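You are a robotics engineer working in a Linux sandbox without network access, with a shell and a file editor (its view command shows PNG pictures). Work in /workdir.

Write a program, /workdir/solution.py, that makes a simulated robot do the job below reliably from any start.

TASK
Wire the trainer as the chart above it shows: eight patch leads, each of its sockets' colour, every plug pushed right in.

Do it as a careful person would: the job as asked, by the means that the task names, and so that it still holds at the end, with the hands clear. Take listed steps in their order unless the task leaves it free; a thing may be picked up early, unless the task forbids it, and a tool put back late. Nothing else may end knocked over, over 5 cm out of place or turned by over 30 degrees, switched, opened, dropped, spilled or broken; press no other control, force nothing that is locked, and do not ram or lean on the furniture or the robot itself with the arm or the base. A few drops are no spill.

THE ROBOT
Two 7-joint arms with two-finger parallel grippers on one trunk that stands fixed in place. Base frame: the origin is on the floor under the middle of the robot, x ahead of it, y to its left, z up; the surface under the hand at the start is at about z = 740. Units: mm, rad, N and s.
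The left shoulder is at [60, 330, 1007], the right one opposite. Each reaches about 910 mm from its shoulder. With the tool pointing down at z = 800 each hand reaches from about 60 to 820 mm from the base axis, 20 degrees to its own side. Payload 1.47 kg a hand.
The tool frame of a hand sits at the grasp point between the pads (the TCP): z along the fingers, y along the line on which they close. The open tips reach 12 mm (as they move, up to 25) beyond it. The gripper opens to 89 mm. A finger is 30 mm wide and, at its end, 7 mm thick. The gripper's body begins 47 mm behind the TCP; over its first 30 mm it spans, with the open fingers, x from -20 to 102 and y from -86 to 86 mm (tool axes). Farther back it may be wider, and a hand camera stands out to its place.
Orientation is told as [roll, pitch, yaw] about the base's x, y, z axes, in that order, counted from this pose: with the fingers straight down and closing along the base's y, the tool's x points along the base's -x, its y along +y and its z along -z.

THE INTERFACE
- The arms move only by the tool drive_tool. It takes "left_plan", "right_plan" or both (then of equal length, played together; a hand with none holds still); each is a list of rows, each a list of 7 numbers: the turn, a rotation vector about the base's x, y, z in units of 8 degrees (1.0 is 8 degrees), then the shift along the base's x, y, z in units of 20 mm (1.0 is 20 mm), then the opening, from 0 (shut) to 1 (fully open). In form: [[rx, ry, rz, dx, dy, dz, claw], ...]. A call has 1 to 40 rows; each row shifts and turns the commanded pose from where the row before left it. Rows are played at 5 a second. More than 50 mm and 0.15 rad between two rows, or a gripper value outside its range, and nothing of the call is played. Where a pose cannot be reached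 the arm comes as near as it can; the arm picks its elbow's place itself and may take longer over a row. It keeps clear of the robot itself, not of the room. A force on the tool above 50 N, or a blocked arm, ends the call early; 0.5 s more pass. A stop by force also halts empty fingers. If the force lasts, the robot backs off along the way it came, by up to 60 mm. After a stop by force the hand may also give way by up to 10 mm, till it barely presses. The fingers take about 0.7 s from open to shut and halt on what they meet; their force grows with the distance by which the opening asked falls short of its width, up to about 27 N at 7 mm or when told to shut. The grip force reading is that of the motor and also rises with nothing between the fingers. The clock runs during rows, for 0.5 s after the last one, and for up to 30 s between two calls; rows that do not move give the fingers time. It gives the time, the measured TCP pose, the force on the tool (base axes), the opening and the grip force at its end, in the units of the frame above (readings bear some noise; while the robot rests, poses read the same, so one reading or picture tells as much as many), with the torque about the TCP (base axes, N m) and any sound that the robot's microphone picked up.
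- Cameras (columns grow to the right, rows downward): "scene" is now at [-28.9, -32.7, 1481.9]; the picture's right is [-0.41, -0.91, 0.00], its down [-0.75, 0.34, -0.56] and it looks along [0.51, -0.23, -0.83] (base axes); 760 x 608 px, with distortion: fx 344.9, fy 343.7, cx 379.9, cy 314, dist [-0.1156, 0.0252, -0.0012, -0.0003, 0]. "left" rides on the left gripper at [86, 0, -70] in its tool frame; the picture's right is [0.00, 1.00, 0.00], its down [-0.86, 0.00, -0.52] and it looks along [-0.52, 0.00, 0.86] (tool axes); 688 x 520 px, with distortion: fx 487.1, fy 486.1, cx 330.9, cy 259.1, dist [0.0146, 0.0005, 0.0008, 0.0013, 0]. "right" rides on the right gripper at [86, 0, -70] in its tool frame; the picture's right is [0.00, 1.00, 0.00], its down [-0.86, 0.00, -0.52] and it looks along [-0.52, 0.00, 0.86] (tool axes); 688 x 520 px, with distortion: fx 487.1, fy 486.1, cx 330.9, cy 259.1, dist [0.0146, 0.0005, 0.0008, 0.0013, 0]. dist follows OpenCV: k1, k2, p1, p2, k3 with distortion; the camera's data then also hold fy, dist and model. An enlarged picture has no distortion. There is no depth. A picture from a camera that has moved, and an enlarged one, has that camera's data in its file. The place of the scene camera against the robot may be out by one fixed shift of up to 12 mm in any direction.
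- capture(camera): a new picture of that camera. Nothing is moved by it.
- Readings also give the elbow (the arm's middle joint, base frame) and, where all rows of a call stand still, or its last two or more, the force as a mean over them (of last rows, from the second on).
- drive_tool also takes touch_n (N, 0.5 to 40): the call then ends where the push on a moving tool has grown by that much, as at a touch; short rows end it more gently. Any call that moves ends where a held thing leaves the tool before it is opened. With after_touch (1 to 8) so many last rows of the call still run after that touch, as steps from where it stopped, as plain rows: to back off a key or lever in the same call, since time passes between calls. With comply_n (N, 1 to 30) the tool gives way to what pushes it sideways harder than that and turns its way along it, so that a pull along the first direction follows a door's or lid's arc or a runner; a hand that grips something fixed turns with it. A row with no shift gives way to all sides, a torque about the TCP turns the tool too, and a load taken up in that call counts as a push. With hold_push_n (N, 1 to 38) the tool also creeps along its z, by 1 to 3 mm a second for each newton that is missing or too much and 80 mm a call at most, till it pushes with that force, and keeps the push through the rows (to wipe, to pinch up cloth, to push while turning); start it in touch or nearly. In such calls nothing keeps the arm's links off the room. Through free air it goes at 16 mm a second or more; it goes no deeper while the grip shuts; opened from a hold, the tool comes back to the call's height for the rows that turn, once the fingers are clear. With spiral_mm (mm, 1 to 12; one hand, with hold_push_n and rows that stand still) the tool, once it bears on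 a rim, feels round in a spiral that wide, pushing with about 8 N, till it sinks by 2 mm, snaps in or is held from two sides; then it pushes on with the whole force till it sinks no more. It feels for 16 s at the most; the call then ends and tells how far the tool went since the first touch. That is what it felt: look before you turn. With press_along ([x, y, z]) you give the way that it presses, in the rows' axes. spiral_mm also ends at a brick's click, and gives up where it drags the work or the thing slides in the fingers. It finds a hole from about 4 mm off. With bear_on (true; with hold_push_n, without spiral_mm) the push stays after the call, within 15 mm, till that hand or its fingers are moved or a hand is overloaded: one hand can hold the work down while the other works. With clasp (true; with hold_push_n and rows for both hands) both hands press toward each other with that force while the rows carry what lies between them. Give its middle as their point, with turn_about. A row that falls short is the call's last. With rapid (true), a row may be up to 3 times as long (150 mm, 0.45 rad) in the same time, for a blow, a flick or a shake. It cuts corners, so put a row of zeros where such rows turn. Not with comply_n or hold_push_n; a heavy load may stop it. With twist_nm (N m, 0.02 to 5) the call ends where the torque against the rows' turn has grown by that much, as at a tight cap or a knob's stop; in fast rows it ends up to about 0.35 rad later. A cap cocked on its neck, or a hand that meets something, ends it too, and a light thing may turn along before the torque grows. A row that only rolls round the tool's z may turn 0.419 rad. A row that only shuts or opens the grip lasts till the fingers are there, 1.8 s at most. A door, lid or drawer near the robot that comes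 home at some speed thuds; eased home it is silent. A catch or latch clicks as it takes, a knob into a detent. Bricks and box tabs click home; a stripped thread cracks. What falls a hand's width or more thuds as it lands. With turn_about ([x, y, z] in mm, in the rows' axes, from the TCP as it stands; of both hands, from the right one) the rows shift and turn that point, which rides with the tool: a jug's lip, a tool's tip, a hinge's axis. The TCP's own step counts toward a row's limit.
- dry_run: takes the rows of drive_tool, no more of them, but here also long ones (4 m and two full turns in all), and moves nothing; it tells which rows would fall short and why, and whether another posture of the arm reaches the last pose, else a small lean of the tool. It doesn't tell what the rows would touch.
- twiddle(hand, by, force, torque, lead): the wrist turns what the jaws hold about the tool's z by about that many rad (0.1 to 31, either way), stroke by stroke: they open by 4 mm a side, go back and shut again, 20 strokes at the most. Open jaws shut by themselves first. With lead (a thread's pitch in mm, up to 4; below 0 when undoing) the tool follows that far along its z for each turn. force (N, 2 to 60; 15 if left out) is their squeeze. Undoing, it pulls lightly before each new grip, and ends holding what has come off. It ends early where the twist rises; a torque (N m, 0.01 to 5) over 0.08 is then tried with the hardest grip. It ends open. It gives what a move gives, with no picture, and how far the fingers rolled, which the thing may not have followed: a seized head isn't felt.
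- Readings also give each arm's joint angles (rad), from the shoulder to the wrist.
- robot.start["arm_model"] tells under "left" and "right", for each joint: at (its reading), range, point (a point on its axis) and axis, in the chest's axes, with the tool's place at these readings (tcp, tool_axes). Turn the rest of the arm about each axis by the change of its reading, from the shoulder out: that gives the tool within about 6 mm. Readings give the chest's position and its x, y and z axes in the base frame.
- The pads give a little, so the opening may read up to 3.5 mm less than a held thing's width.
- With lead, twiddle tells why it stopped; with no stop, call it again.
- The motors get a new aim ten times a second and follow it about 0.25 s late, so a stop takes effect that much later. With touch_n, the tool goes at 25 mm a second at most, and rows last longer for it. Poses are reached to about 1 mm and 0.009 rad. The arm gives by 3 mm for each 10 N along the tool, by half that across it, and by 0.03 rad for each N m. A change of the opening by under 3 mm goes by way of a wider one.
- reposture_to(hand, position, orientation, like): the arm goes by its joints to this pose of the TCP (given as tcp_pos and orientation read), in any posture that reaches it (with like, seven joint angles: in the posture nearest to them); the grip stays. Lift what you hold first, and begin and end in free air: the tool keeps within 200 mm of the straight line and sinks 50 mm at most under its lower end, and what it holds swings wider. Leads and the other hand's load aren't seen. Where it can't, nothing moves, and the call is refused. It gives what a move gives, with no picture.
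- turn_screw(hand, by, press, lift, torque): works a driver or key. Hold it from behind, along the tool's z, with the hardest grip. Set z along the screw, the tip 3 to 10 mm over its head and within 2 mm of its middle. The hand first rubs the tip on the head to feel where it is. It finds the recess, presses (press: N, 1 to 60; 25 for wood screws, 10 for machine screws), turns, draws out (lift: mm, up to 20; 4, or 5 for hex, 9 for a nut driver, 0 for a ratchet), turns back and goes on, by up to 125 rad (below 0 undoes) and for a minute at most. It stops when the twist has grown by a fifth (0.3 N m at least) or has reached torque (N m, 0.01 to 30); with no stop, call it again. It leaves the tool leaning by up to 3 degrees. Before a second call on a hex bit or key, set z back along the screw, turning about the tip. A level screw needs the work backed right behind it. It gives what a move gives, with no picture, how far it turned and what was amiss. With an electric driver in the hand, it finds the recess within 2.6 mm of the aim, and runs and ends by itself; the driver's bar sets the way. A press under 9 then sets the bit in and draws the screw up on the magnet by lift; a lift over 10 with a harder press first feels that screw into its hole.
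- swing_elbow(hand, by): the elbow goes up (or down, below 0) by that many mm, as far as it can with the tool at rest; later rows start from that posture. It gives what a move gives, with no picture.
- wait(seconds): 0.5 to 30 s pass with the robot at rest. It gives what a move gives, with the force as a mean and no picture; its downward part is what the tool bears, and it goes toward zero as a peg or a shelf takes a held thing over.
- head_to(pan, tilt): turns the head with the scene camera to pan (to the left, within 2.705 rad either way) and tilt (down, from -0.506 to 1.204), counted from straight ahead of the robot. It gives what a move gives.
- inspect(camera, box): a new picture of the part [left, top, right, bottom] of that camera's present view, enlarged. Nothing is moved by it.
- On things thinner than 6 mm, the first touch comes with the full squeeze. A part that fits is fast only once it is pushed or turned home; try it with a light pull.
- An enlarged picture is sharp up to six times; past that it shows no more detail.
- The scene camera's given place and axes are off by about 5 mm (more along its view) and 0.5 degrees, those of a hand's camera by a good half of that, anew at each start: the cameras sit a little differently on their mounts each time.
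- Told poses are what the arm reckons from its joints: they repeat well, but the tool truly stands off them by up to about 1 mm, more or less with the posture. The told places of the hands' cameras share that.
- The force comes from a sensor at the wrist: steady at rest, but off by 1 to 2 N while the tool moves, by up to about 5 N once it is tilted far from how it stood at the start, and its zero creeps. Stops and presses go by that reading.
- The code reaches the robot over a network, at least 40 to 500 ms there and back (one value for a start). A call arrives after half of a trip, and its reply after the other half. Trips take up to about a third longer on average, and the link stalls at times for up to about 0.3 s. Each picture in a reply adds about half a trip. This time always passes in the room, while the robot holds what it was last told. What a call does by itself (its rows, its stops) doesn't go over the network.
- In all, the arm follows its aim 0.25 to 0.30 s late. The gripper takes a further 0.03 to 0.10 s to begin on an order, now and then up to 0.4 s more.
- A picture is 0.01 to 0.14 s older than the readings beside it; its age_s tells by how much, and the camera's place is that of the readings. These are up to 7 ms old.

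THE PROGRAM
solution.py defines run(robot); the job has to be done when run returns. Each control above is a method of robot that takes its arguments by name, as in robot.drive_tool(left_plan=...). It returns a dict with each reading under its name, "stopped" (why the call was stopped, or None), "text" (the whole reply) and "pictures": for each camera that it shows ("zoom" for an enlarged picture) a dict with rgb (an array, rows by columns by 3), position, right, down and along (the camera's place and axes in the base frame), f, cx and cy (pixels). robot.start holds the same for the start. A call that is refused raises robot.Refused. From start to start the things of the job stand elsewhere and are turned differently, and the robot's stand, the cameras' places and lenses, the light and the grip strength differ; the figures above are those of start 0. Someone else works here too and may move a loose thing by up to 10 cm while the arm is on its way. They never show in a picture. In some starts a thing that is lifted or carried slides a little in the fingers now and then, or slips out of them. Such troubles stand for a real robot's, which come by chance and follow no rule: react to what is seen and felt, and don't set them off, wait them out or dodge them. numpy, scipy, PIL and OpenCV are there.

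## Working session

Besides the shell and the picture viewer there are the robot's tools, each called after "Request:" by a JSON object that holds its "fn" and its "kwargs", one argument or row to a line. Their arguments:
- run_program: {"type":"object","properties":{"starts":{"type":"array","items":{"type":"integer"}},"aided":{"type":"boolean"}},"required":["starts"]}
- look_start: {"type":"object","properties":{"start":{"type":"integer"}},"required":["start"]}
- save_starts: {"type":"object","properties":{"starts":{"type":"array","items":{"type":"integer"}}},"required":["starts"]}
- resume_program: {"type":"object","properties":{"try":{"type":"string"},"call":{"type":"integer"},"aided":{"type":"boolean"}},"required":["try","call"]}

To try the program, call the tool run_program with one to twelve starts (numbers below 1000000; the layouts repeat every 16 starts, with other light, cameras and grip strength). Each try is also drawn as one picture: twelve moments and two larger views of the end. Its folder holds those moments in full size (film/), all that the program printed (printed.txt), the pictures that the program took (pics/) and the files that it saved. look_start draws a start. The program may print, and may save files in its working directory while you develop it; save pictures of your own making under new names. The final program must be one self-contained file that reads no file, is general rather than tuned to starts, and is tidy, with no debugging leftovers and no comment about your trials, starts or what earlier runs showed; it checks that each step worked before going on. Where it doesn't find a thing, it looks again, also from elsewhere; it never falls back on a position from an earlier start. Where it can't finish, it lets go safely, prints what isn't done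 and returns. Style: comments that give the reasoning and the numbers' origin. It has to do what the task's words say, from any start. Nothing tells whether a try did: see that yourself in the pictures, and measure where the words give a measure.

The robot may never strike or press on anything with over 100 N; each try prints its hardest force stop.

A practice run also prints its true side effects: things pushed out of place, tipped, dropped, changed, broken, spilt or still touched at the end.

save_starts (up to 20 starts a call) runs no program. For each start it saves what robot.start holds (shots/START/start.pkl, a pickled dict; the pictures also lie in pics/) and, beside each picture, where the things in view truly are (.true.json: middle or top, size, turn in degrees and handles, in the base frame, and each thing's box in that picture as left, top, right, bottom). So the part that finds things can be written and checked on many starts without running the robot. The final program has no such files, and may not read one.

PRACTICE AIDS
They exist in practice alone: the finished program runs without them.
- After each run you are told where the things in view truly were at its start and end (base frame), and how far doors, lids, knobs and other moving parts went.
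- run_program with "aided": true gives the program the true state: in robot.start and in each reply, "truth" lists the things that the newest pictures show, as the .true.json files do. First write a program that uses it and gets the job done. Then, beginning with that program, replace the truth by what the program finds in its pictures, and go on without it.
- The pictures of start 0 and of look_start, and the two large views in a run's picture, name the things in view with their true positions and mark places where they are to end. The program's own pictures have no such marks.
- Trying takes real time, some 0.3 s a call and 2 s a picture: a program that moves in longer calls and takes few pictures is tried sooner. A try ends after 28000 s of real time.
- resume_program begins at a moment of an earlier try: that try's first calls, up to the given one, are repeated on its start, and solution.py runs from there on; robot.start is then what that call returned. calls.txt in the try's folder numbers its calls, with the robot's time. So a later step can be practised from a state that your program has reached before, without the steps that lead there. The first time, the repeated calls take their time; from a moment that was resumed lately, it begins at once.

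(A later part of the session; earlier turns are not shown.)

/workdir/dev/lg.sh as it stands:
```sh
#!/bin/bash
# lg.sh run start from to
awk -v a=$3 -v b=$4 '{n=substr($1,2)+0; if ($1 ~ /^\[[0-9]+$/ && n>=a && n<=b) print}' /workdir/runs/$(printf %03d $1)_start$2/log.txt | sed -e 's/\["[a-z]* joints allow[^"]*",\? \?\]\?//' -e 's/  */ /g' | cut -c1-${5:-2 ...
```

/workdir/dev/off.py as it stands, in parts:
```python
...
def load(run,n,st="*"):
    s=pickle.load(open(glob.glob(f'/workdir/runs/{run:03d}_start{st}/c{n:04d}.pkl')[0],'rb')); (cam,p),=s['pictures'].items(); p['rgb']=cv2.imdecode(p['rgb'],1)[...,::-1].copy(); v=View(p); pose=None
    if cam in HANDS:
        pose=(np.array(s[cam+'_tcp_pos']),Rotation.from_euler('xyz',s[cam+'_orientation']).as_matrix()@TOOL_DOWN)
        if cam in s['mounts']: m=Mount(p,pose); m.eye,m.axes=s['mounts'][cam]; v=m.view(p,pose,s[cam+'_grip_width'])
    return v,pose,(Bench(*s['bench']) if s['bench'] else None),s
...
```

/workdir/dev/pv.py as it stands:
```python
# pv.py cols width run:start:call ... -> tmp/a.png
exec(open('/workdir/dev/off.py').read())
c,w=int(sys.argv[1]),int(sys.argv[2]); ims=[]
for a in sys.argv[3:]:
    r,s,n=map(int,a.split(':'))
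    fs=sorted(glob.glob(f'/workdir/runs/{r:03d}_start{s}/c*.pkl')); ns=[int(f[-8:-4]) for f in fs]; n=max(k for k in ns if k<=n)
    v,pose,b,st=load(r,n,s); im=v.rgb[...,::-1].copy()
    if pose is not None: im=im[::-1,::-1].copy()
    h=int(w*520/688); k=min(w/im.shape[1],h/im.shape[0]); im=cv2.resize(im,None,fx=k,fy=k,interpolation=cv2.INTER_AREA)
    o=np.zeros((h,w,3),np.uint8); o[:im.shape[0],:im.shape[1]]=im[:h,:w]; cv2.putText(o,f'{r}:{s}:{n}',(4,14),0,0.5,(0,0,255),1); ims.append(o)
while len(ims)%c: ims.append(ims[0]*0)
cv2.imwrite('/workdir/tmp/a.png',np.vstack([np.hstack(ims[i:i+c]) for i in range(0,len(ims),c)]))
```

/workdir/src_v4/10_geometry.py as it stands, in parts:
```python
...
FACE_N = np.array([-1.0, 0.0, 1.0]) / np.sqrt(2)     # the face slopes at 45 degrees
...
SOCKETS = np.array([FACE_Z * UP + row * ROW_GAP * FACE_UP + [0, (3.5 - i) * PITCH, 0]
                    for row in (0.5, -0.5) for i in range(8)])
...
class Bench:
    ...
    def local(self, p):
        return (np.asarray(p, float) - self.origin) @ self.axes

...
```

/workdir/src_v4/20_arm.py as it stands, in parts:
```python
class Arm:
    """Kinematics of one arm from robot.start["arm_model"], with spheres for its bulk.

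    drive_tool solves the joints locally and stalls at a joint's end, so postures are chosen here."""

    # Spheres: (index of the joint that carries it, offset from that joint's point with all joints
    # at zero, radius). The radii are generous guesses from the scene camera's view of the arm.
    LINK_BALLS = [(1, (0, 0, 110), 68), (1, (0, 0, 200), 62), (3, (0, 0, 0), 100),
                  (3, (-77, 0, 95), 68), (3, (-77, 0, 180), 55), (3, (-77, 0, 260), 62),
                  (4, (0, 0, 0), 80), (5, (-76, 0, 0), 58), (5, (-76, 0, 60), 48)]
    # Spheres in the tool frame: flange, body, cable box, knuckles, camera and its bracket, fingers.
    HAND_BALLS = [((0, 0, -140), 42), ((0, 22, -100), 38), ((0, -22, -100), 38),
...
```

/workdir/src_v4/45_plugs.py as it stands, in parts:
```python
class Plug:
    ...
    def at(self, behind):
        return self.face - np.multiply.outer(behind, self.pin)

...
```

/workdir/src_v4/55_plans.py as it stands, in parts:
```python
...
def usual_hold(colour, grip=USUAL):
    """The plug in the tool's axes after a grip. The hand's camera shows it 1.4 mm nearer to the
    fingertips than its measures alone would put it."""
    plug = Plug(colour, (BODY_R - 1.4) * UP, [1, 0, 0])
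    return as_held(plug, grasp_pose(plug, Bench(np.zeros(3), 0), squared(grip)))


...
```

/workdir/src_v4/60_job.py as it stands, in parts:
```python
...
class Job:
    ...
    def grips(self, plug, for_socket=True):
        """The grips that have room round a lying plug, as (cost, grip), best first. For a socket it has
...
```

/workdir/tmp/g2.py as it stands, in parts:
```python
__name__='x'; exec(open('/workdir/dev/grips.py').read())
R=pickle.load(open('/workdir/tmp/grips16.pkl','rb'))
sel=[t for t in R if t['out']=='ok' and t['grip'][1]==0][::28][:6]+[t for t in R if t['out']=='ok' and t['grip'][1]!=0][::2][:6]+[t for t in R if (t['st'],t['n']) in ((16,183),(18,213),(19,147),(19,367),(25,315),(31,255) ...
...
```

View /workdir/tmp/a.png

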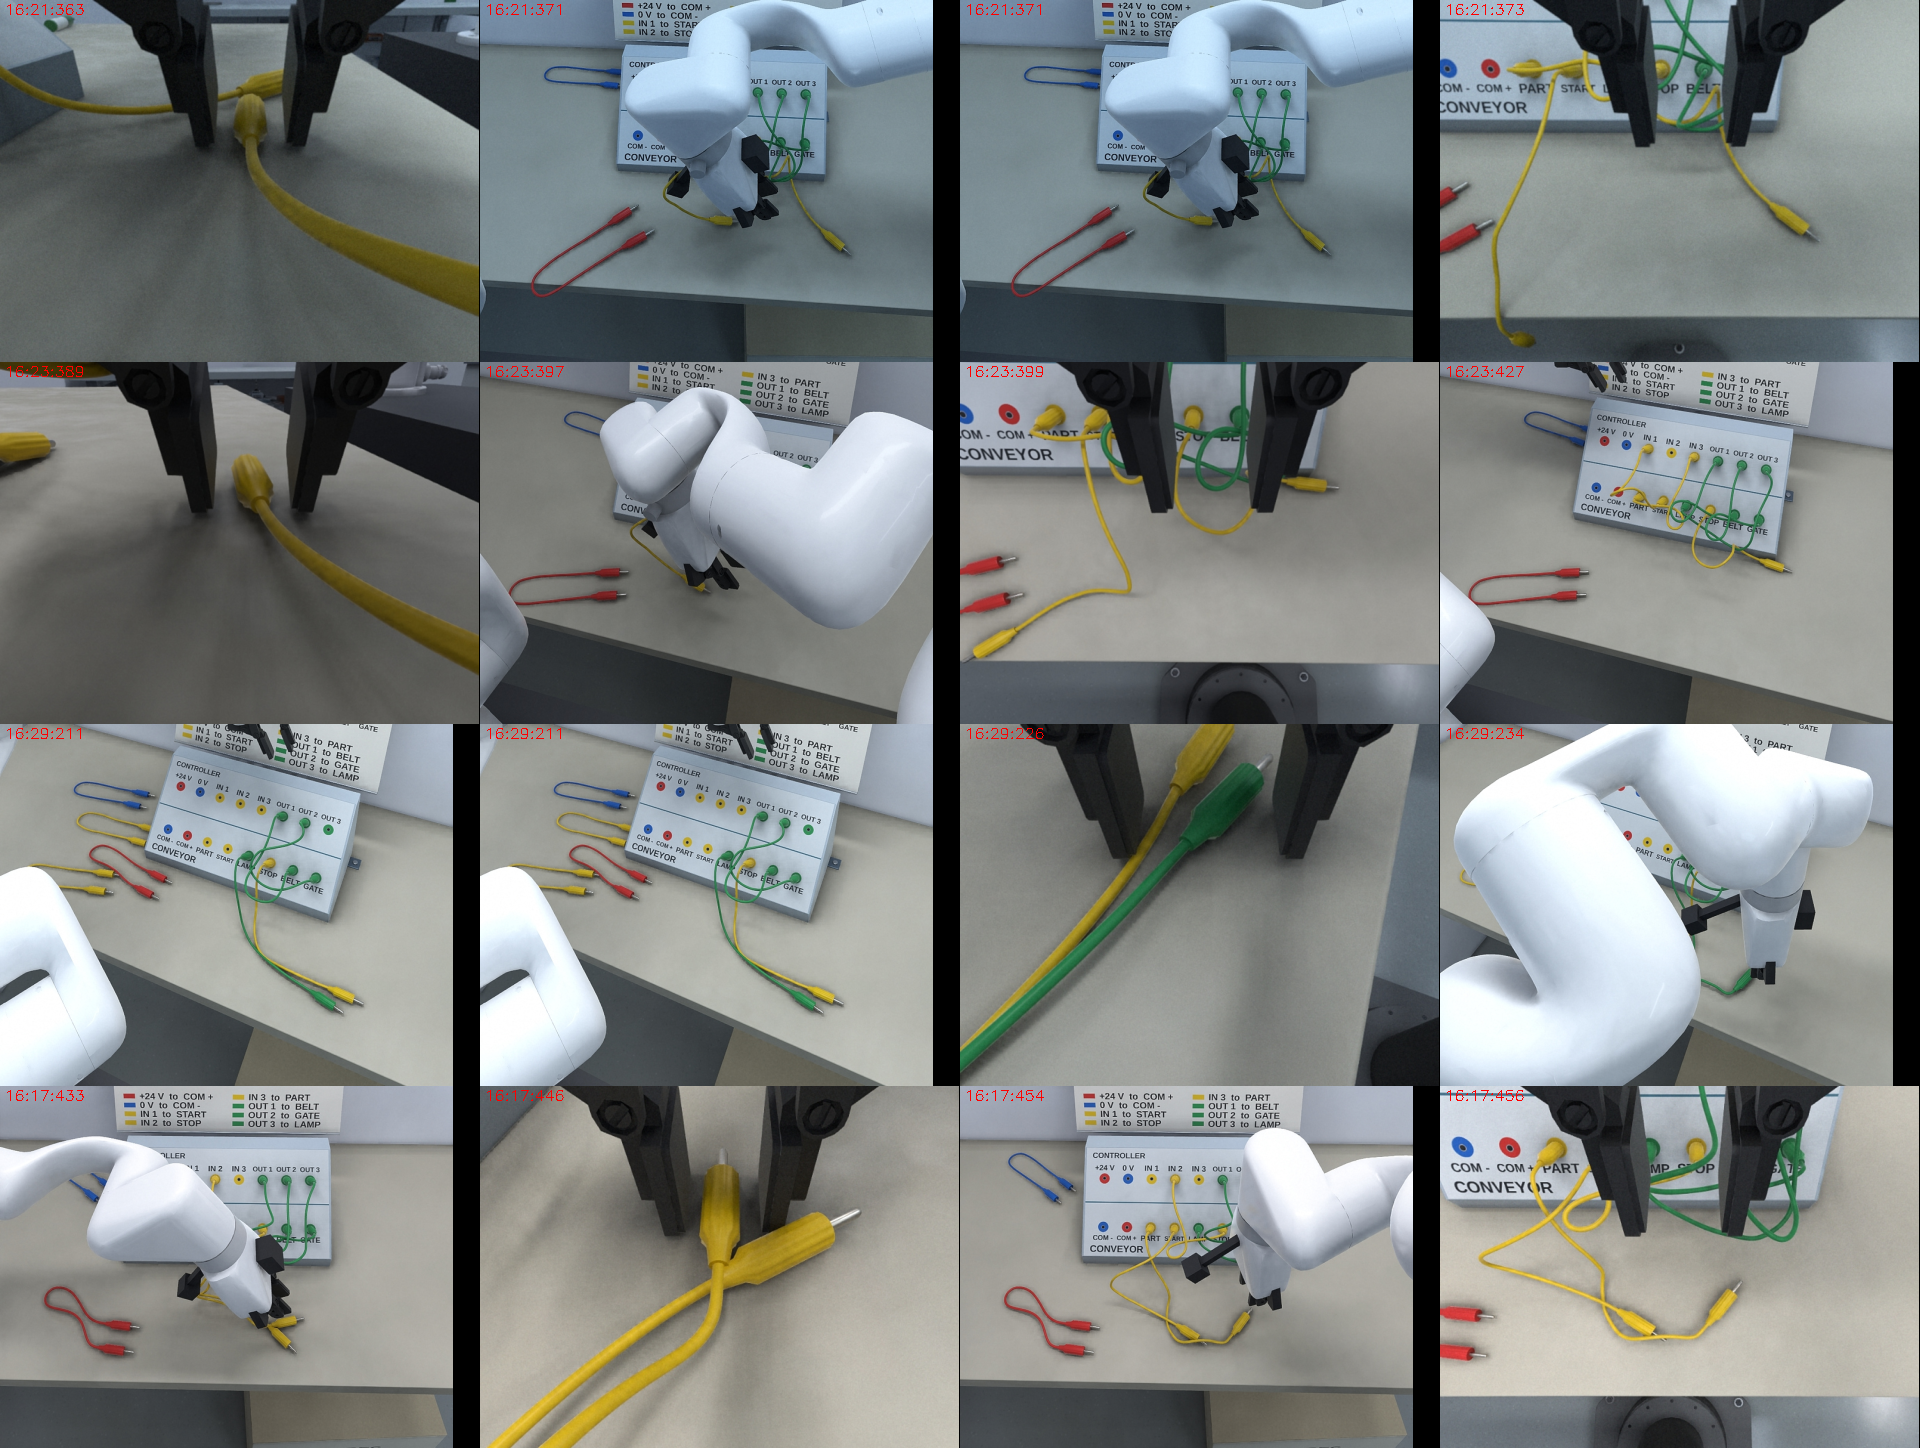

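```bash
cd /workdir; f(){ echo "-- $1"; dev/lg.sh 16 $1 $2 $3 600 | sed -e 's/stopped in row \([0-9]*\).*TOUCH/T\1/' -e 's/ [0-9]*s [0-9]*r\]//' -e 's/drive_tool//' | cut -c1-${4:-150}; }; f 16 636 654 190 | grep -v survey; f 23 465 467 400;  f 28 285 288 400; grep -h "stops so far: 1" runs/016_start16/log.txt | head -1 | cut -c1-400; cat src/20_arm.py | sed -n 1,137p
```

```text
-- 16
[636 reposture_to right 3.0s 2.4r [ 354.8 -801.3 1090.3] F [-1. -0.8 -0.3] w 26.0 q [-0.65 0.33 -0.47 1.31 0.15 1.55 2.04] ['stops so far: 1, the hardest at 50 N']
[637 reposture_to left 2.2s 2.2r [ 427.2 79.7 1073.5] F [0.9 0.8 0.6] w 26.0 q [ 1.72 0.78 -1.71 1.49 0.61 1.95 2.5 ] ['stops so far: 1, the hardest at 50 N']
[639 reposture_to left 2.5s 2.4r [ 527.3 119.2 1073.4] F [0.8 0.2 0.8] w 26.0 q [ 1.21 0.82 -1.45 1.13 0.64 2. 2.43] ['stops so far: 1, the hardest at 50 N']
[640 lay [120.68 213.53 6.5 ] 4.3 [-195. 5. 6.5] [ 0. -1. 0.] heading [ 0. -1. 0.]
[640 take left blue [120.68 213.53 6.5 ] [-0.54 -0.84 0. ] Grip(slant=60.0, twist=35, behind=19.0, opening=47.0) (7.318045150488615, 0.0) 3.6646516641531193
[641  left 4.2s 5.7r [ 527.7 120.3 1073.7] F [0.7 0.2 0.8] w 46.8 q [ 1.21 0.81 -1.45 1.14 0.64 2. 2.43] 'stops so far: 1, the hardest at 50 N']
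[642 reposture_to left 1.7s 1.6r [525. 40.6 929.5] F [1.1 0.2 0.7] w 47.3 q [ 1.01 0.77 -0.91 1.29 0.74 1.76 2.06] ['stops so far: 1, the hardest at 50 N']
[643 reposture_to left 1.8s 1.7r [635. 40.7 854.7] F [0.8 0.6 1.2] w 46.8 q [ 0.75 0.67 -0.54 1.6 1.02 1.01 1.34] ['stops so far: 1, the hardest at 50 N']
[644 close look []
[645  left 1.7s 1.8r [649.3 42.1 864.1] F [0.8 0.2 0.9] w 47.3 q [ 0.72 0.7 -0.54 1.53 1. 1.05 1.36] 'stops so far: 1, the hardest at 50 N']
[646 close look [([-5.3, -10.7], np.float64(0.72))]
[647  left 2.5s 2.1r [633.1 -10.1 797.1] F [0.8 0.5 1.1] w 47.3 q [ 0.75 0.81 -0.45 1.52 1.07 0.93 1.33] 'stops so far: 1, the hardest at 50 N']
[648  left 1.5s 1.1r [633. -9.6 776.7] F [0.9 0.7 1.1] w 47.3 q [ 0.73 0.84 -0.43 1.51 1.09 0.9 1.3 ] 'stops so far: 1, the hardest at 50 N']
[649  left 1.8s 1.3r [632.2 -10.1 768.2] F [0.9 0.6 1.5] w 47.3 q [ 0.73 0.86 -0.42 1.51 1.1 0.89 1.29] T5 'stops so far: 1, the hardest at 50 N']
[649 touch [-0.21 -0.2 -1. ]
[651  left 1.5s 2.1r [633.5 -9.7 769.7] F [0.4 1.2 3.9] w 12.1 q [ 0.73 0.86 -0.42 1.51 1.1 0.89 1.29] 'stops so far: 1, the hardest at 50 N']
[652  left 1.1s 2.0r [632.3 -10.1 794.3] F [0.9 0.4 0.6] w 12.1 q [ 0.74 0.81 -0.43 1.52 1.07 0.92 1.33] 'stops so far: 1, the hardest at 50 N']
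[653  left 8.3s 18.5r [625.6 -6.4 955.1] F [0.8 0.2 1. ] w 12.1 q [ 0.82 0.56 -0.56 1.5 0.87 1.1 1.58] T8 'stops so far: 1, the hardest at 50 N']
[654  left 1.6s 3.5r [628.2 -5.5 940.4] F [-6.7 5.5 3. ] w 12.1 q [ 0.77 0.58 -0.5 1.5 0.91 1.09 1.48] stopped in row 5 (left hand): the force on the tool passed its limit at 70 N (the readi
[654 SETBACK the left hand was stopped: stopped in row 5 (left hand): the force on the tool passed its limit at 70 N (the readings are from after the stop); the commanded pose is now the mea
-- 23
[465  right 2.4s 3.0r [425.1 4.9 991.9] F [ 0. 0.2 -0.1] w 37.1 q [ 0.04 0.4 0.74 1.55 -0.01 1.56 -2.38] 
[466 reposture_to right 2.5s 2.3r [ 518.3 220.4 1144.9] F [ 0.2 -0.1 -0.4] w 37.1 q [-0.13 0.55 1.15 1.65 1.25 0.35 -1.12] 
[467 reposture_to right 1.7s 1.6r [609.2 -22.3 935.7] F [-3.2 -1.5 1.6] w 37.1 q [-0.27 0.51 1.04 1.92 1.69 -0.29 -0.41] stopped (right hand): the force on the tool passed its limit at 50 N (the readings are from after the stop); the commanded pose is now the measured one ['stops so far: 1, the hardest at 50 N']
[467 SETBACK the right arm was stopped: stopped (right hand): the force on the tool passed its limit at 50 N (the readings are from after the stop); the commanded pose is now the measured one
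-- 28
[285  right 2.6s 2.9r [553. -95.6 992.7] F [-0.5 -0.9 0.3] w 17.9 q [-0.29 1.05 1.47 1.09 -0.77 1.97 -2.24] 
[286 reposture_to right 3.2s 3.3r [ 535.2 86. 1240.1] F [-1.5 -0.3 0.7] w 17.9 q [-0.63 0.48 1.39 1.56 0.73 0.9 -1.38] 
[287 reposture_to right 1.6s 1.4r [ 712.2 -137.3 995.4] F [-1.1 -0.3 0. ] w 17.9 q [-0.7 0.58 1.08 1.87 1.09 0.22 -1.03] 
[288 reposture_to right 2.2s 1.9r [ 567.3 -436.7 763.3] F [-2.4 0.5 5.9] w 15.2 q [-0.8 0.64 0.84 2.19 1.47 -0.43 -0.68] stopped (right hand): the force on the tool passed its limit at 50 N (the readings are from after the stop); the commanded pose is now the measured one ['stops so far: 1, the hardest at 50 N']
[288 SETBACK the right arm was stopped: stopped (right hand): the force on the tool passed its limit at 50 N (the readings are from after the stop); the commanded pose is now the measured one
[328 628s 1122r]     drive_tool right 1.5s 1.4r [ 308.1 -186.7  769.3] F [-1.2 -0.4  0.2] w 12.8 q [-2.02  0.19  2.34  2.93  1.15  0.39  0.81] stopped in row 1 (right hand): the force on the tool passed its limit at 50 N (the readings are from after the stop); the commanded pose is now the measured one ["right joints allow a turn about the tool's z of: [2.269, -0.175]", 'stops so far: 1, the harde
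class Arm:
    """Kinematics of one arm from robot.start["arm_model"], with spheres for its bulk.

    drive_tool solves the joints locally and stalls at a joint's end, so postures are chosen here."""

    # Spheres: (index of the joint that carries it, offset from that joint's point with all joints
    # at zero, radius). The radii are generous guesses from the scene camera's view of the arm.
    LINK_BALLS = [(1, (0, 0, 110), 68), (1, (0, 0, 200), 62), (3, (0, 0, 0), 100),
                  (3, (-77, 0, 95), 68), (3, (-77, 0, 180), 55), (3, (-77, 0, 260), 62),
                  (4, (0, 0, 0), 80), (5, (-76, 0, 0), 58), (5, (-76, 0, 60), 48)]
    # Spheres in the tool frame: flange, body, cable box, knuckles, camera and its bracket, fingers.
    HAND_BALLS = [((0, 0, -140), 42), ((0, 22, -100), 38), ((0, -22, -100), 38),
                  ((0, 50, -125), 25), ((0, -50, -125), 25), ((0, 30, -55), 22), ((0, -30, -55), 22),
                  ((86, 0, -72), 22), ((60, 0, -105), 16), ((0, 0, -15), 20), ((0, 0, 10), 10)]

    def __init__(self, start, hand):
        model, chest = start["arm_model"][hand], np.array(start["chest position"], float)
        self.hand = hand
        self.limits = np.array(model["range"], float)
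        # Beyond these the wrist folds into the forearm, and the forearm into the upper arm.
        self.limits[5, 1] = min(self.limits[5, 1], 2.45)
        self.limits[3, 1] = min(self.limits[3, 1], 3.0)
        self._set(np.array(model["point"]) + chest, unit(model["axis"]), np.array(model["tcp"]) + chest,
                  Rotation.from_matrix(np.array(model["tool_axes"]).T).as_matrix())
        tcp, axes, points, joint_axes, _ = self.chain(-np.array([model["at"]], float))
        self._set(points[0], joint_axes[0], tcp[0], axes[0])
        self.shoulder = self.points[0]
        self.radii = np.array([b[2] for b in self.LINK_BALLS] + [b[1] for b in self.HAND_BALLS], float)
        self.rng = np.random.default_rng(1)

    def _set(self, points, axes, tcp, tool):
        self.points, self.axes, self.tcp, self.tool = points, axes, tcp, tool
        self.skew = [np.cross(np.eye(3), a) for a in axes]

    def chain(self, Q):
        """For postures Q (n x 7): TCP, tool axes, joint points, joint axes and link rotations."""
        R, t = np.broadcast_to(np.eye(3), (len(Q), 3, 3)), np.zeros((len(Q), 3))
        points, axes, links = [], [], []
        sin, cos = np.sin(Q), np.cos(Q)
        for i, K in enumerate(self.skew):
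            p = R @ self.points[i] + t
            points.append(p)
            axes.append(R @ self.axes[i])
            R = R @ (np.eye(3) + sin[:, i, None, None] * K + (1 - cos[:, i, None, None]) * (K @ K))
            t = p - R @ self.points[i]
            links.append(R)
        return R @ self.tcp + t, R @ self.tool, np.stack(points, 1), np.stack(axes, 1), links

    def pose(self, q):
        tcp, axes = self.chain(np.array([q], float))[:2]
        return tcp[0], axes[0]

    def balls(self, Q):
        tcp, axes, points, _, links = self.chain(Q)
        return np.stack([points[:, j] + links[j] @ np.array(o, float) for j, o, _ in self.LINK_BALLS]
                        + [tcp + axes @ np.array(o, float) for o, _ in self.HAND_BALLS], 1)

    @staticmethod
    def _jacobian(tcp, points, axes):
        # Lengths count in units of 300 mm, so that they weigh about as much as radians.
        return np.concatenate([np.cross(axes, tcp[:, None] - points) / 300, axes], 2).transpose(0, 2, 1)

    def solve(self, pose, Q, rounds=40):
        """Damped least squares from each posture of Q. Returns the postures and which arrived."""
        Q = np.array(Q, float)
        low, high = self.limits[:, 0] + 0.06, self.limits[:, 1] - 0.06
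        for _ in range(rounds + 1):
            tcp, R, points, axes, _ = self.chain(Q)
            miss = np.hstack([(pose[0] - tcp) / 300,
                              Rotation.from_matrix(pose[1] @ R.transpose(0, 2, 1)).as_rotvec()])
            size = np.linalg.norm(miss, axis=1, keepdims=True)
            if size.max() < 5e-4:
                break
            J = self._jacobian(tcp, points, axes)
            # A joint near its end is moved less, and the spare freedom is used to lead it away.
            near = np.clip(1 - (high - Q) / 0.4, 0, 1) - np.clip(1 - (Q - low) / 0.4, 0, 1)
            away = -0.25 * near * np.abs(near) * np.minimum(1, 8 * size)
            W = J * (1.02 - np.abs(near) ** 2)[:, None]
            want = miss * np.minimum(1, 0.5 / (size + 1e-9)) - (J @ away[..., None])[..., 0]
            dual = np.linalg.solve(W @ J.transpose(0, 2, 1) + 4e-4 * np.eye(6), want[..., None])
            step = away + (W.transpose(0, 2, 1) @ dual)[..., 0]
            Q = np.clip(Q + step / np.maximum(1, np.abs(step).max(1, keepdims=True) / 0.6), low, high)
        return Q, size[:, 0] < 2e-3

    def postures(self, pose, near=None, count=72):
        """A spread of postures that reach the pose."""
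        if np.linalg.norm(pose[0] - 247 * pose[1][:, 2] - self.shoulder) > 725:
            return np.zeros((0, 7))     # the wrist, 247 mm behind the TCP, is out of reach
        seeds = self.rng.uniform([-2.6, -1.2, -2.6, 1.0, -3, -1.3, -3], [2.6, 1.2, 2.6, 2.5, 3, 1.9, 3], (count, 7))
        if near is not None:
            seeds[:count // 3] = near + self.rng.normal(size=(count // 3, 7)) * 0.45
            seeds[0] = near
        Q, ok = self.solve(pose, np.clip(seeds, *self.limits.T))
        return Q[ok]

    def follow(self, Q, poses):
        """Carry postures along a line of poses. Returns all steps (poses x n x 7) and which got through."""
        steps, good = [], np.ones(len(Q), bool)
        for pose in poses:
            nxt, ok = self.solve(pose, Q, 8)
            good &= ok & (np.abs(nxt - Q).max(1) < 0.45)
            Q = nxt
            steps.append(Q)
        return np.array(steps), good

    def strain(self, Q):
        """A cost that grows near the ends of the joints and near singular postures."""
        tcp, _, points, axes, _ = self.chain(Q)
        weakest = np.linalg.svd(self._jacobian(tcp, points, axes), compute_uv=False)[:, -1]
        room = np.minimum(Q - self.limits[:, 0], self.limits[:, 1] - Q)
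        return (6 * (np.clip(1 - room / 0.45, 0, 1) ** 2).sum(1)
                + 8 * np.clip(1 - weakest / 0.25, 0, 1) ** 2)

    def clearance(self, Q, bench, other=None):
        """Per posture: how far the links, and how far the hand, stay from the room and the robot."""
        B, r, n = self.balls(Q), self.radii, len(self.LINK_BALLS)
        gap = bench.gap(B) if bench is not None else B[..., 2] - 900
        # The mast of the head stands at x = -100; the arm's own column is under its shoulder.
        gap = np.minimum(gap, np.hypot(B[..., 0] + 100, B[..., 1]) - np.where(B[..., 2] > 1350, 130, 60))
        column = B[:, 3:] - self.shoulder
        column[..., 2] = np.maximum(column[..., 2], 0)
        gap[:, 3:] = np.minimum(gap[:, 3:], np.linalg.norm(column, axis=2) - 85)
        upper = np.linalg.norm(B[:, 6:, None] - B[:, None, :3], axis=3) - r[:3]
        gap[:, 6:] = np.minimum(gap[:, 6:], upper.min(2))
        fore = np.linalg.norm(B[:, n:, None] - B[:, None, 3:6], axis=3) - r[3:6]
        gap[:, n:] = np.minimum(gap[:, n:], fore.min(2) + 10)
        if other is not None:       # the robot itself halts its arms about 45 mm apart by these spheres
            gap = np.minimum(gap, (np.linalg.norm(B[:, :, None] - other[0], axis=3) - other[1]).min(2) - 50)
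        gap -= r
        return gap[:, :n].min(1), gap[:, n:].min(1)

    def bulk(self, q):
        """Centres and radii of the whole arm at a posture, as an obstacle for the other one."""
        column = self.shoulder + np.outer([0, -120, -240], UP)
        return np.vstack([self.balls(np.array([q], float))[0], column]), np.r_[self.radii, 105, 70, 70]
```

```bash
cd /workdir; dev/lg.sh 16 16 596 636 200 | grep -E "survey|SETB|way in" | cut -c1-150;  dev/lg.sh 16 18 122 175 200 | grep -E "survey|SETB|way in|move|free plug 1|refused" | cut -c1-170; python dev/pv.py 4 480 16:16:596 16:16:600 16:16:638 16:16:646 16:18:122 16:18:144 16:18:159 16:18:175 16:18:356 16:18:358 16:18:363 16:18:425 16:21:240 16:21:260 16:21:505 16:21:508
```

```text
[596 1146s 2085r] way in 8 left (np.float64(0.0), 80)
[596 1146s 2085r] way in 8 right (np.float64(4.0), 0)
[596 1146s 2085r] way in 1 left (np.float64(0.1), 33)
[596 1146s 2085r] way in 1 right (np.float64(0.4), -33)
[598 1148s 2088r] survey [-40. 290.] r(-186,303) 0.94 c0/0
[600 1150s 2092r] survey [ 60. 330.] 
[602 1153s 2095r] survey [-150. 330.] r(-186,303) 0.95 c0/0
[604 1156s 2100r] survey [-130. 0.] r(-186,305) 0.70 c0/0
[606 1159s 2104r] survey [-60. 520.] r(-185,301) 0.84 c0/0
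[611 1171s 2118r] survey [-110. -230.] 
[613 1174s 2122r] survey [ 40. -330.] 
[613 1174s 2122r] SETBACK no blue lead could be taken
[614 1174s 2124r] way in 8 left (np.float64(0.0), 80)
[614 1174s 2124r] way in 8 right (np.float64(4.0), 0)
[614 1174s 2125r] way in 1 left (np.float64(0.1), 33)
[614 1174s 2125r] way in 1 right (np.float64(0.4), -33)
[618 1184s 2135r] survey [-40. 290.] r(-186,304) 0.94 c0/0
[620 1186s 2139r] survey [ 60. 330.] 
[623 1191s 2145r] survey [-150. 330.] r(-185,304) 0.94 c0/0
[625 1194s 2149r] survey [-130. 0.] r(-186,305) 0.66 c0/0
[627 1197s 2153r] survey [-60. 520.] r(-186,303) 0.88 c0/0
[632 1210s 2168r] survey [-110. -230.] 
[634 1213s 2172r] survey [ 40. -330.] 
[634 1213s 2172r] SETBACK no blue lead could be taken
[635 1213s 2174r] way in 8 left (np.float64(0.0), 80)
[635 1213s 2174r] way in 8 right (np.float64(4.0), 0)
[635 1213s 2174r] way in 1 left (np.float64(0.1), 33)
[635 1213s 2174r] way in 1 right (np.float64(0.4), -33)
[125 289s 539r] survey [-127. -239.] y(-174,-229) 0.68 c87/0 g(-157,-276) 0.91 c0/25
[125 289s 539r] free plug 14 [-157.13 -276.08 6.5 ] [ 0.03 -1. 0. ] expected [-160.87 -305.57 6.5 ] [-0.26 -0.97 0. ]
[125 289s 539r] way in 5 left (np.float64(0.1), 33)
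[125 289s 540r] way in 5 right (np.float64(0.4), -40)
[127 293s 545r] SETBACK no way to the green plug
[131 298s 554r] survey [-125. -219.] y(-174,-229) 0.65 c83/0 g(-157,-276) 0.89 c0/24
[131 298s 554r] free plug 14 [-157.46 -276.09 6.5 ] [ 0.03 -1. 0. ] expected [-157.13 -276.08 6.5 ] [ 0.03 -1. 0. ]
[131 298s 554r] way in 5 left (np.float64(0.1), 33)
[131 298s 554r] way in 5 right (np.float64(0.4), -40)
[131 298s 555r] move plug green [-157.46 -276.09 6.5 ] to [-175.87 -245.57 6.5 ] [-0.26 -0.97 0. ] (90, 0, 19.0, 26.0) 0.0
[143 320s 592r] SETBACK the free green plug couldn't be taken as it lay
[146 324s 599r] survey [-137. -199.] y(-175,-228) 0.86 c161/236 g(-151,-247) 0.91 c227/251
[146 324s 599r] free plug 14 [-151.77 -247.21 6.5 ] [ 0.05 -1. 0. ] expected [-175.87 -245.57 6.5 ] [-0.26 -0.97 0. ]
[146 324s 599r] way in 5 left (np.float64(0.1), 33)
[146 324s 599r] way in 5 right (np.float64(0.6), -47)
[146 324s 600r] move plug green [-151.77 -247.21 6.5 ] to [-175.87 -275.57 6.5 ] [-0.26 -0.97 0. ] (90, 0, -2, 26.0) 0.0
[158 347s 640r] SETBACK the free green plug couldn't be taken as it lay
[161 350s 647r] survey [-137. -219.] y(-175,-233) 0.72 c77/0 g(-175,-276) 0.89 c0/82
[161 350s 647r] free plug 14 [-175.72 -276.16 6.5 ] [-0.27 -0.96 0. ] expected [-175.87 -275.57 6.5 ] [-0.26 -0.97 0. ]
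[161 350s 647r] way in 5 left (np.float64(0.1), 33)
[161 350s 647r] way in 5 right (np.float64(0.5), -40)
[161 350s 647r] move plug green [-175.72 -276.16 6.5 ] to [-160.87 -305.57 6.5 ] [-0.26 -0.97 0. ] (90, 0, 8, 26.0) 0.0
[174 374s 684r] SETBACK the free green plug couldn't be taken as it lay
```

View /workdir/tmp/a.png

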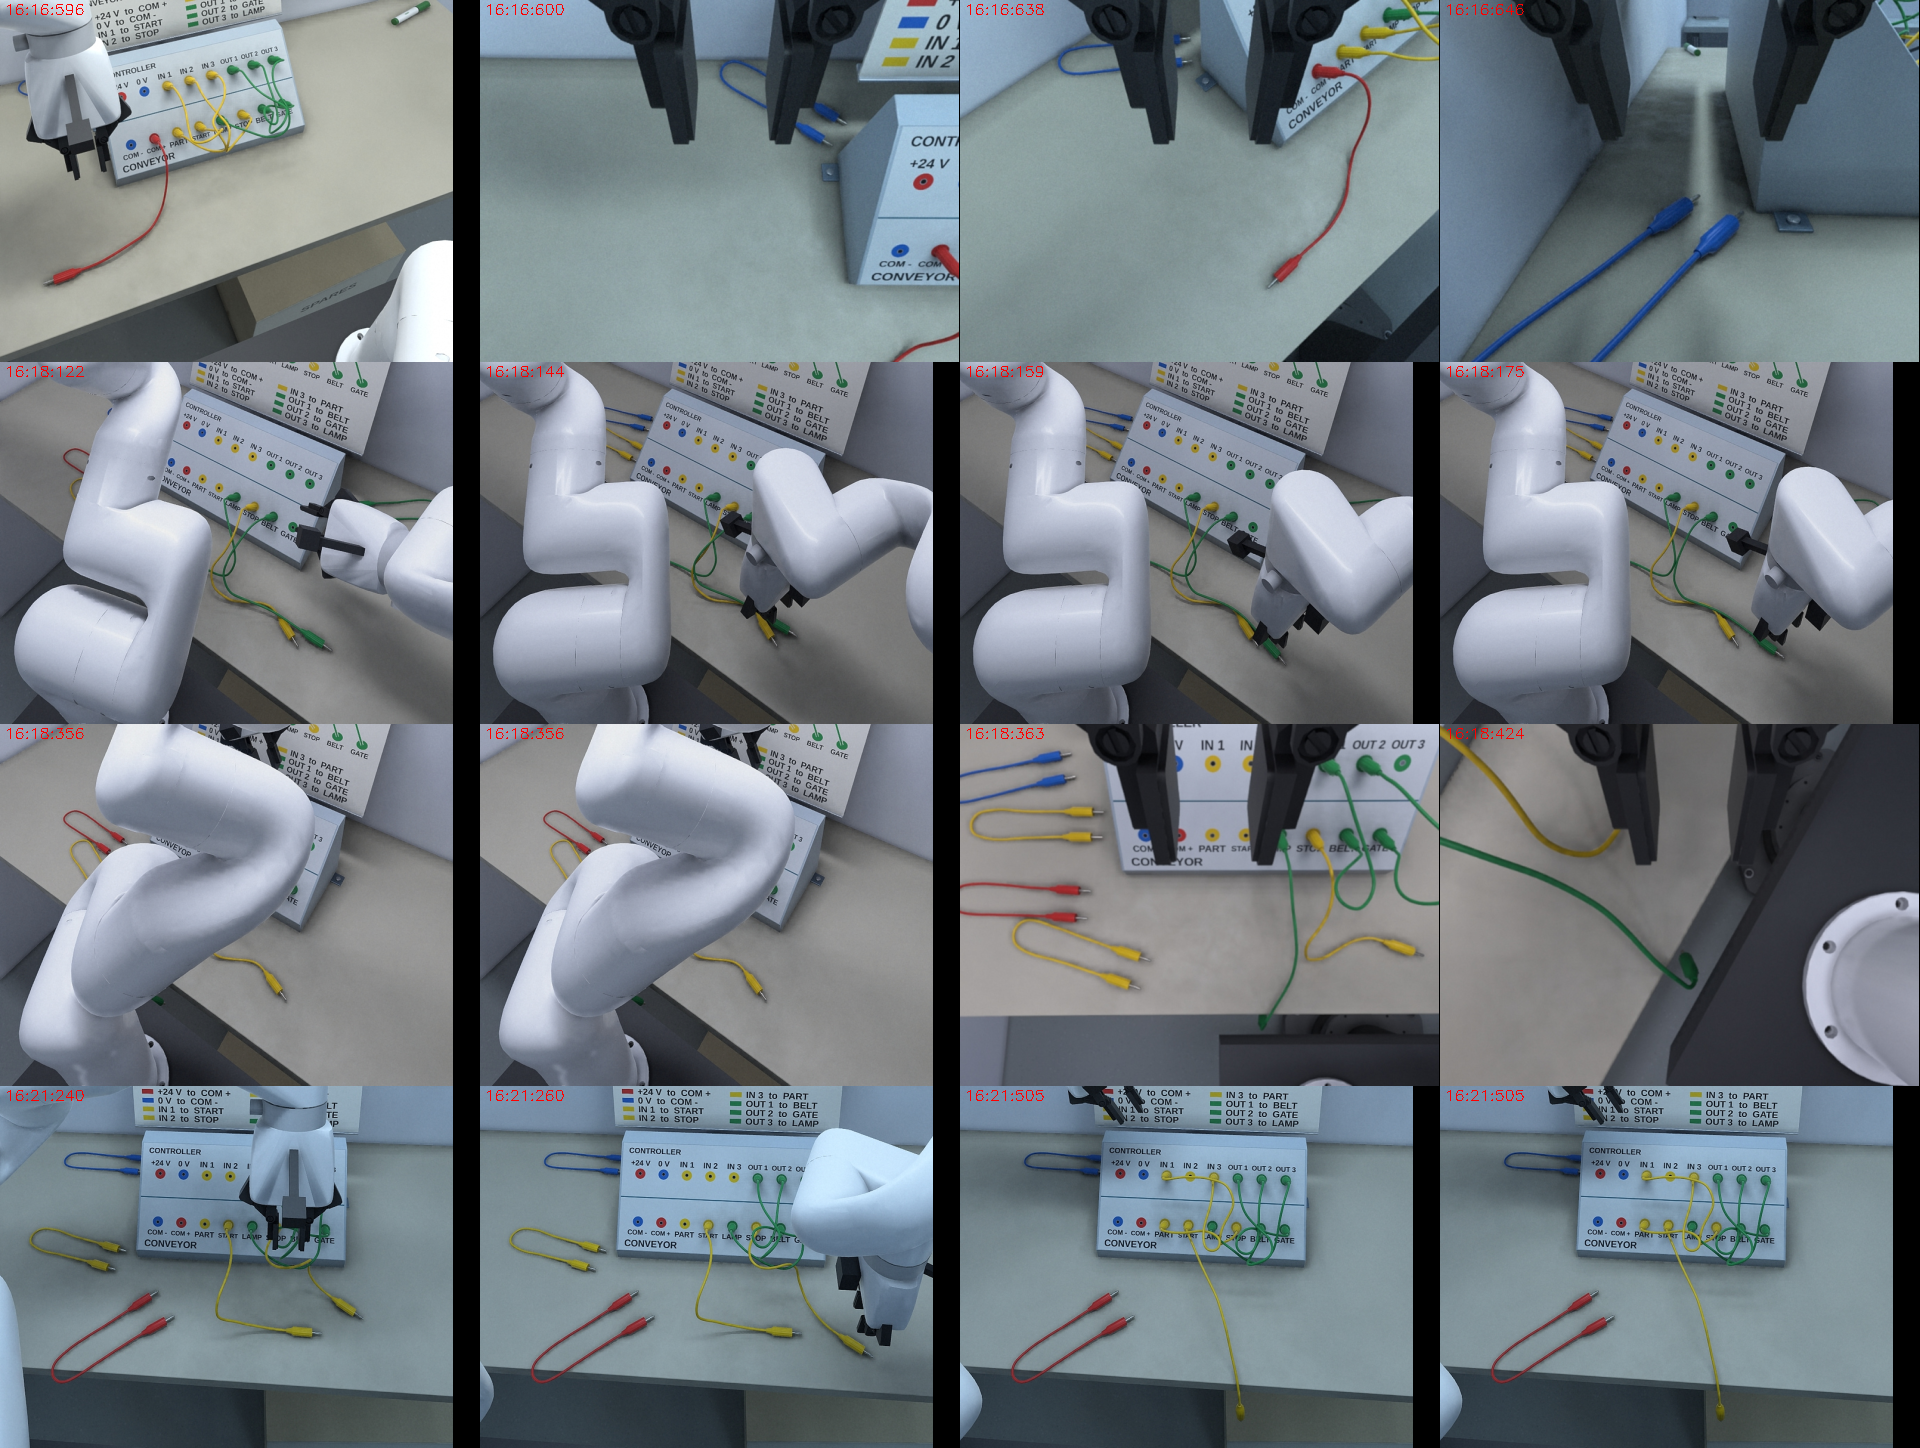

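```bash
cd /workdir; cat > tmp/g3.py <<'EOF'
__name__='x'; exec(open('/workdir/dev/grips.py').read())
R=pickle.load(open('/workdir/tmp/grips16.pkl','rb'))
import matplotlib; matplotlib.use('Agg'); import matplotlib.pyplot as plt
fig,ax=plt.subplots(1,2,figsize=(15,6.5))
for t in R:
    if t['kind']!='T' or t['grip'][1]!=0: continue
    v,pose,b,s=load(16,t['n'],t['st']); low=int(t['lead'][2]); h=usual_hold(None)
    tail=b.local(pose[0]+pose[1]@h.at(42)); cam=b.local(pose[0]+pose[1]@[86,0,-70]); root=SOCKETS[low]+42*FACE_N
    sg=np.sign(tail[1]-root[1]); bad=t['out']!='ok' and 'snap' not in t['out']
    c='r' if bad else 'orange' if t['x'][0]>2 or abs(t['x'][2])>3 else 'g'
    ax[0].plot(np.linalg.norm(tail-root),(cam[1]-root[1])*sg,'o',color=c)
    ax[1].plot([(tail[1]-root[1])*sg,(cam[1]-root[1])*sg],[tail[0],cam[0]],'-',color=c,lw=0.6); ax[1].plot((tail[1]-root[1])*sg,tail[0],'o',color=c)
ax[0].set_xlabel('tail-tail'); ax[0].set_ylabel('cam lateral'); ax[0].grid(); ax[1].grid(); ax[1].set_aspect(1)
plt.tight_layout(); plt.savefig('/workdir/tmp/a.png',dpi=80)
EOF
python tmp/g3.py
```

```text
Traceback (most recent call last):
  File "/workdir/tmp/g3.py", line 3, in <module>
    import matplotlib; matplotlib.use('Agg'); import matplotlib.pyplot as plt
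    ^^^^^^^^^^^^^^^^^
ModuleNotFoundError: No module named 'matplotlib'
```

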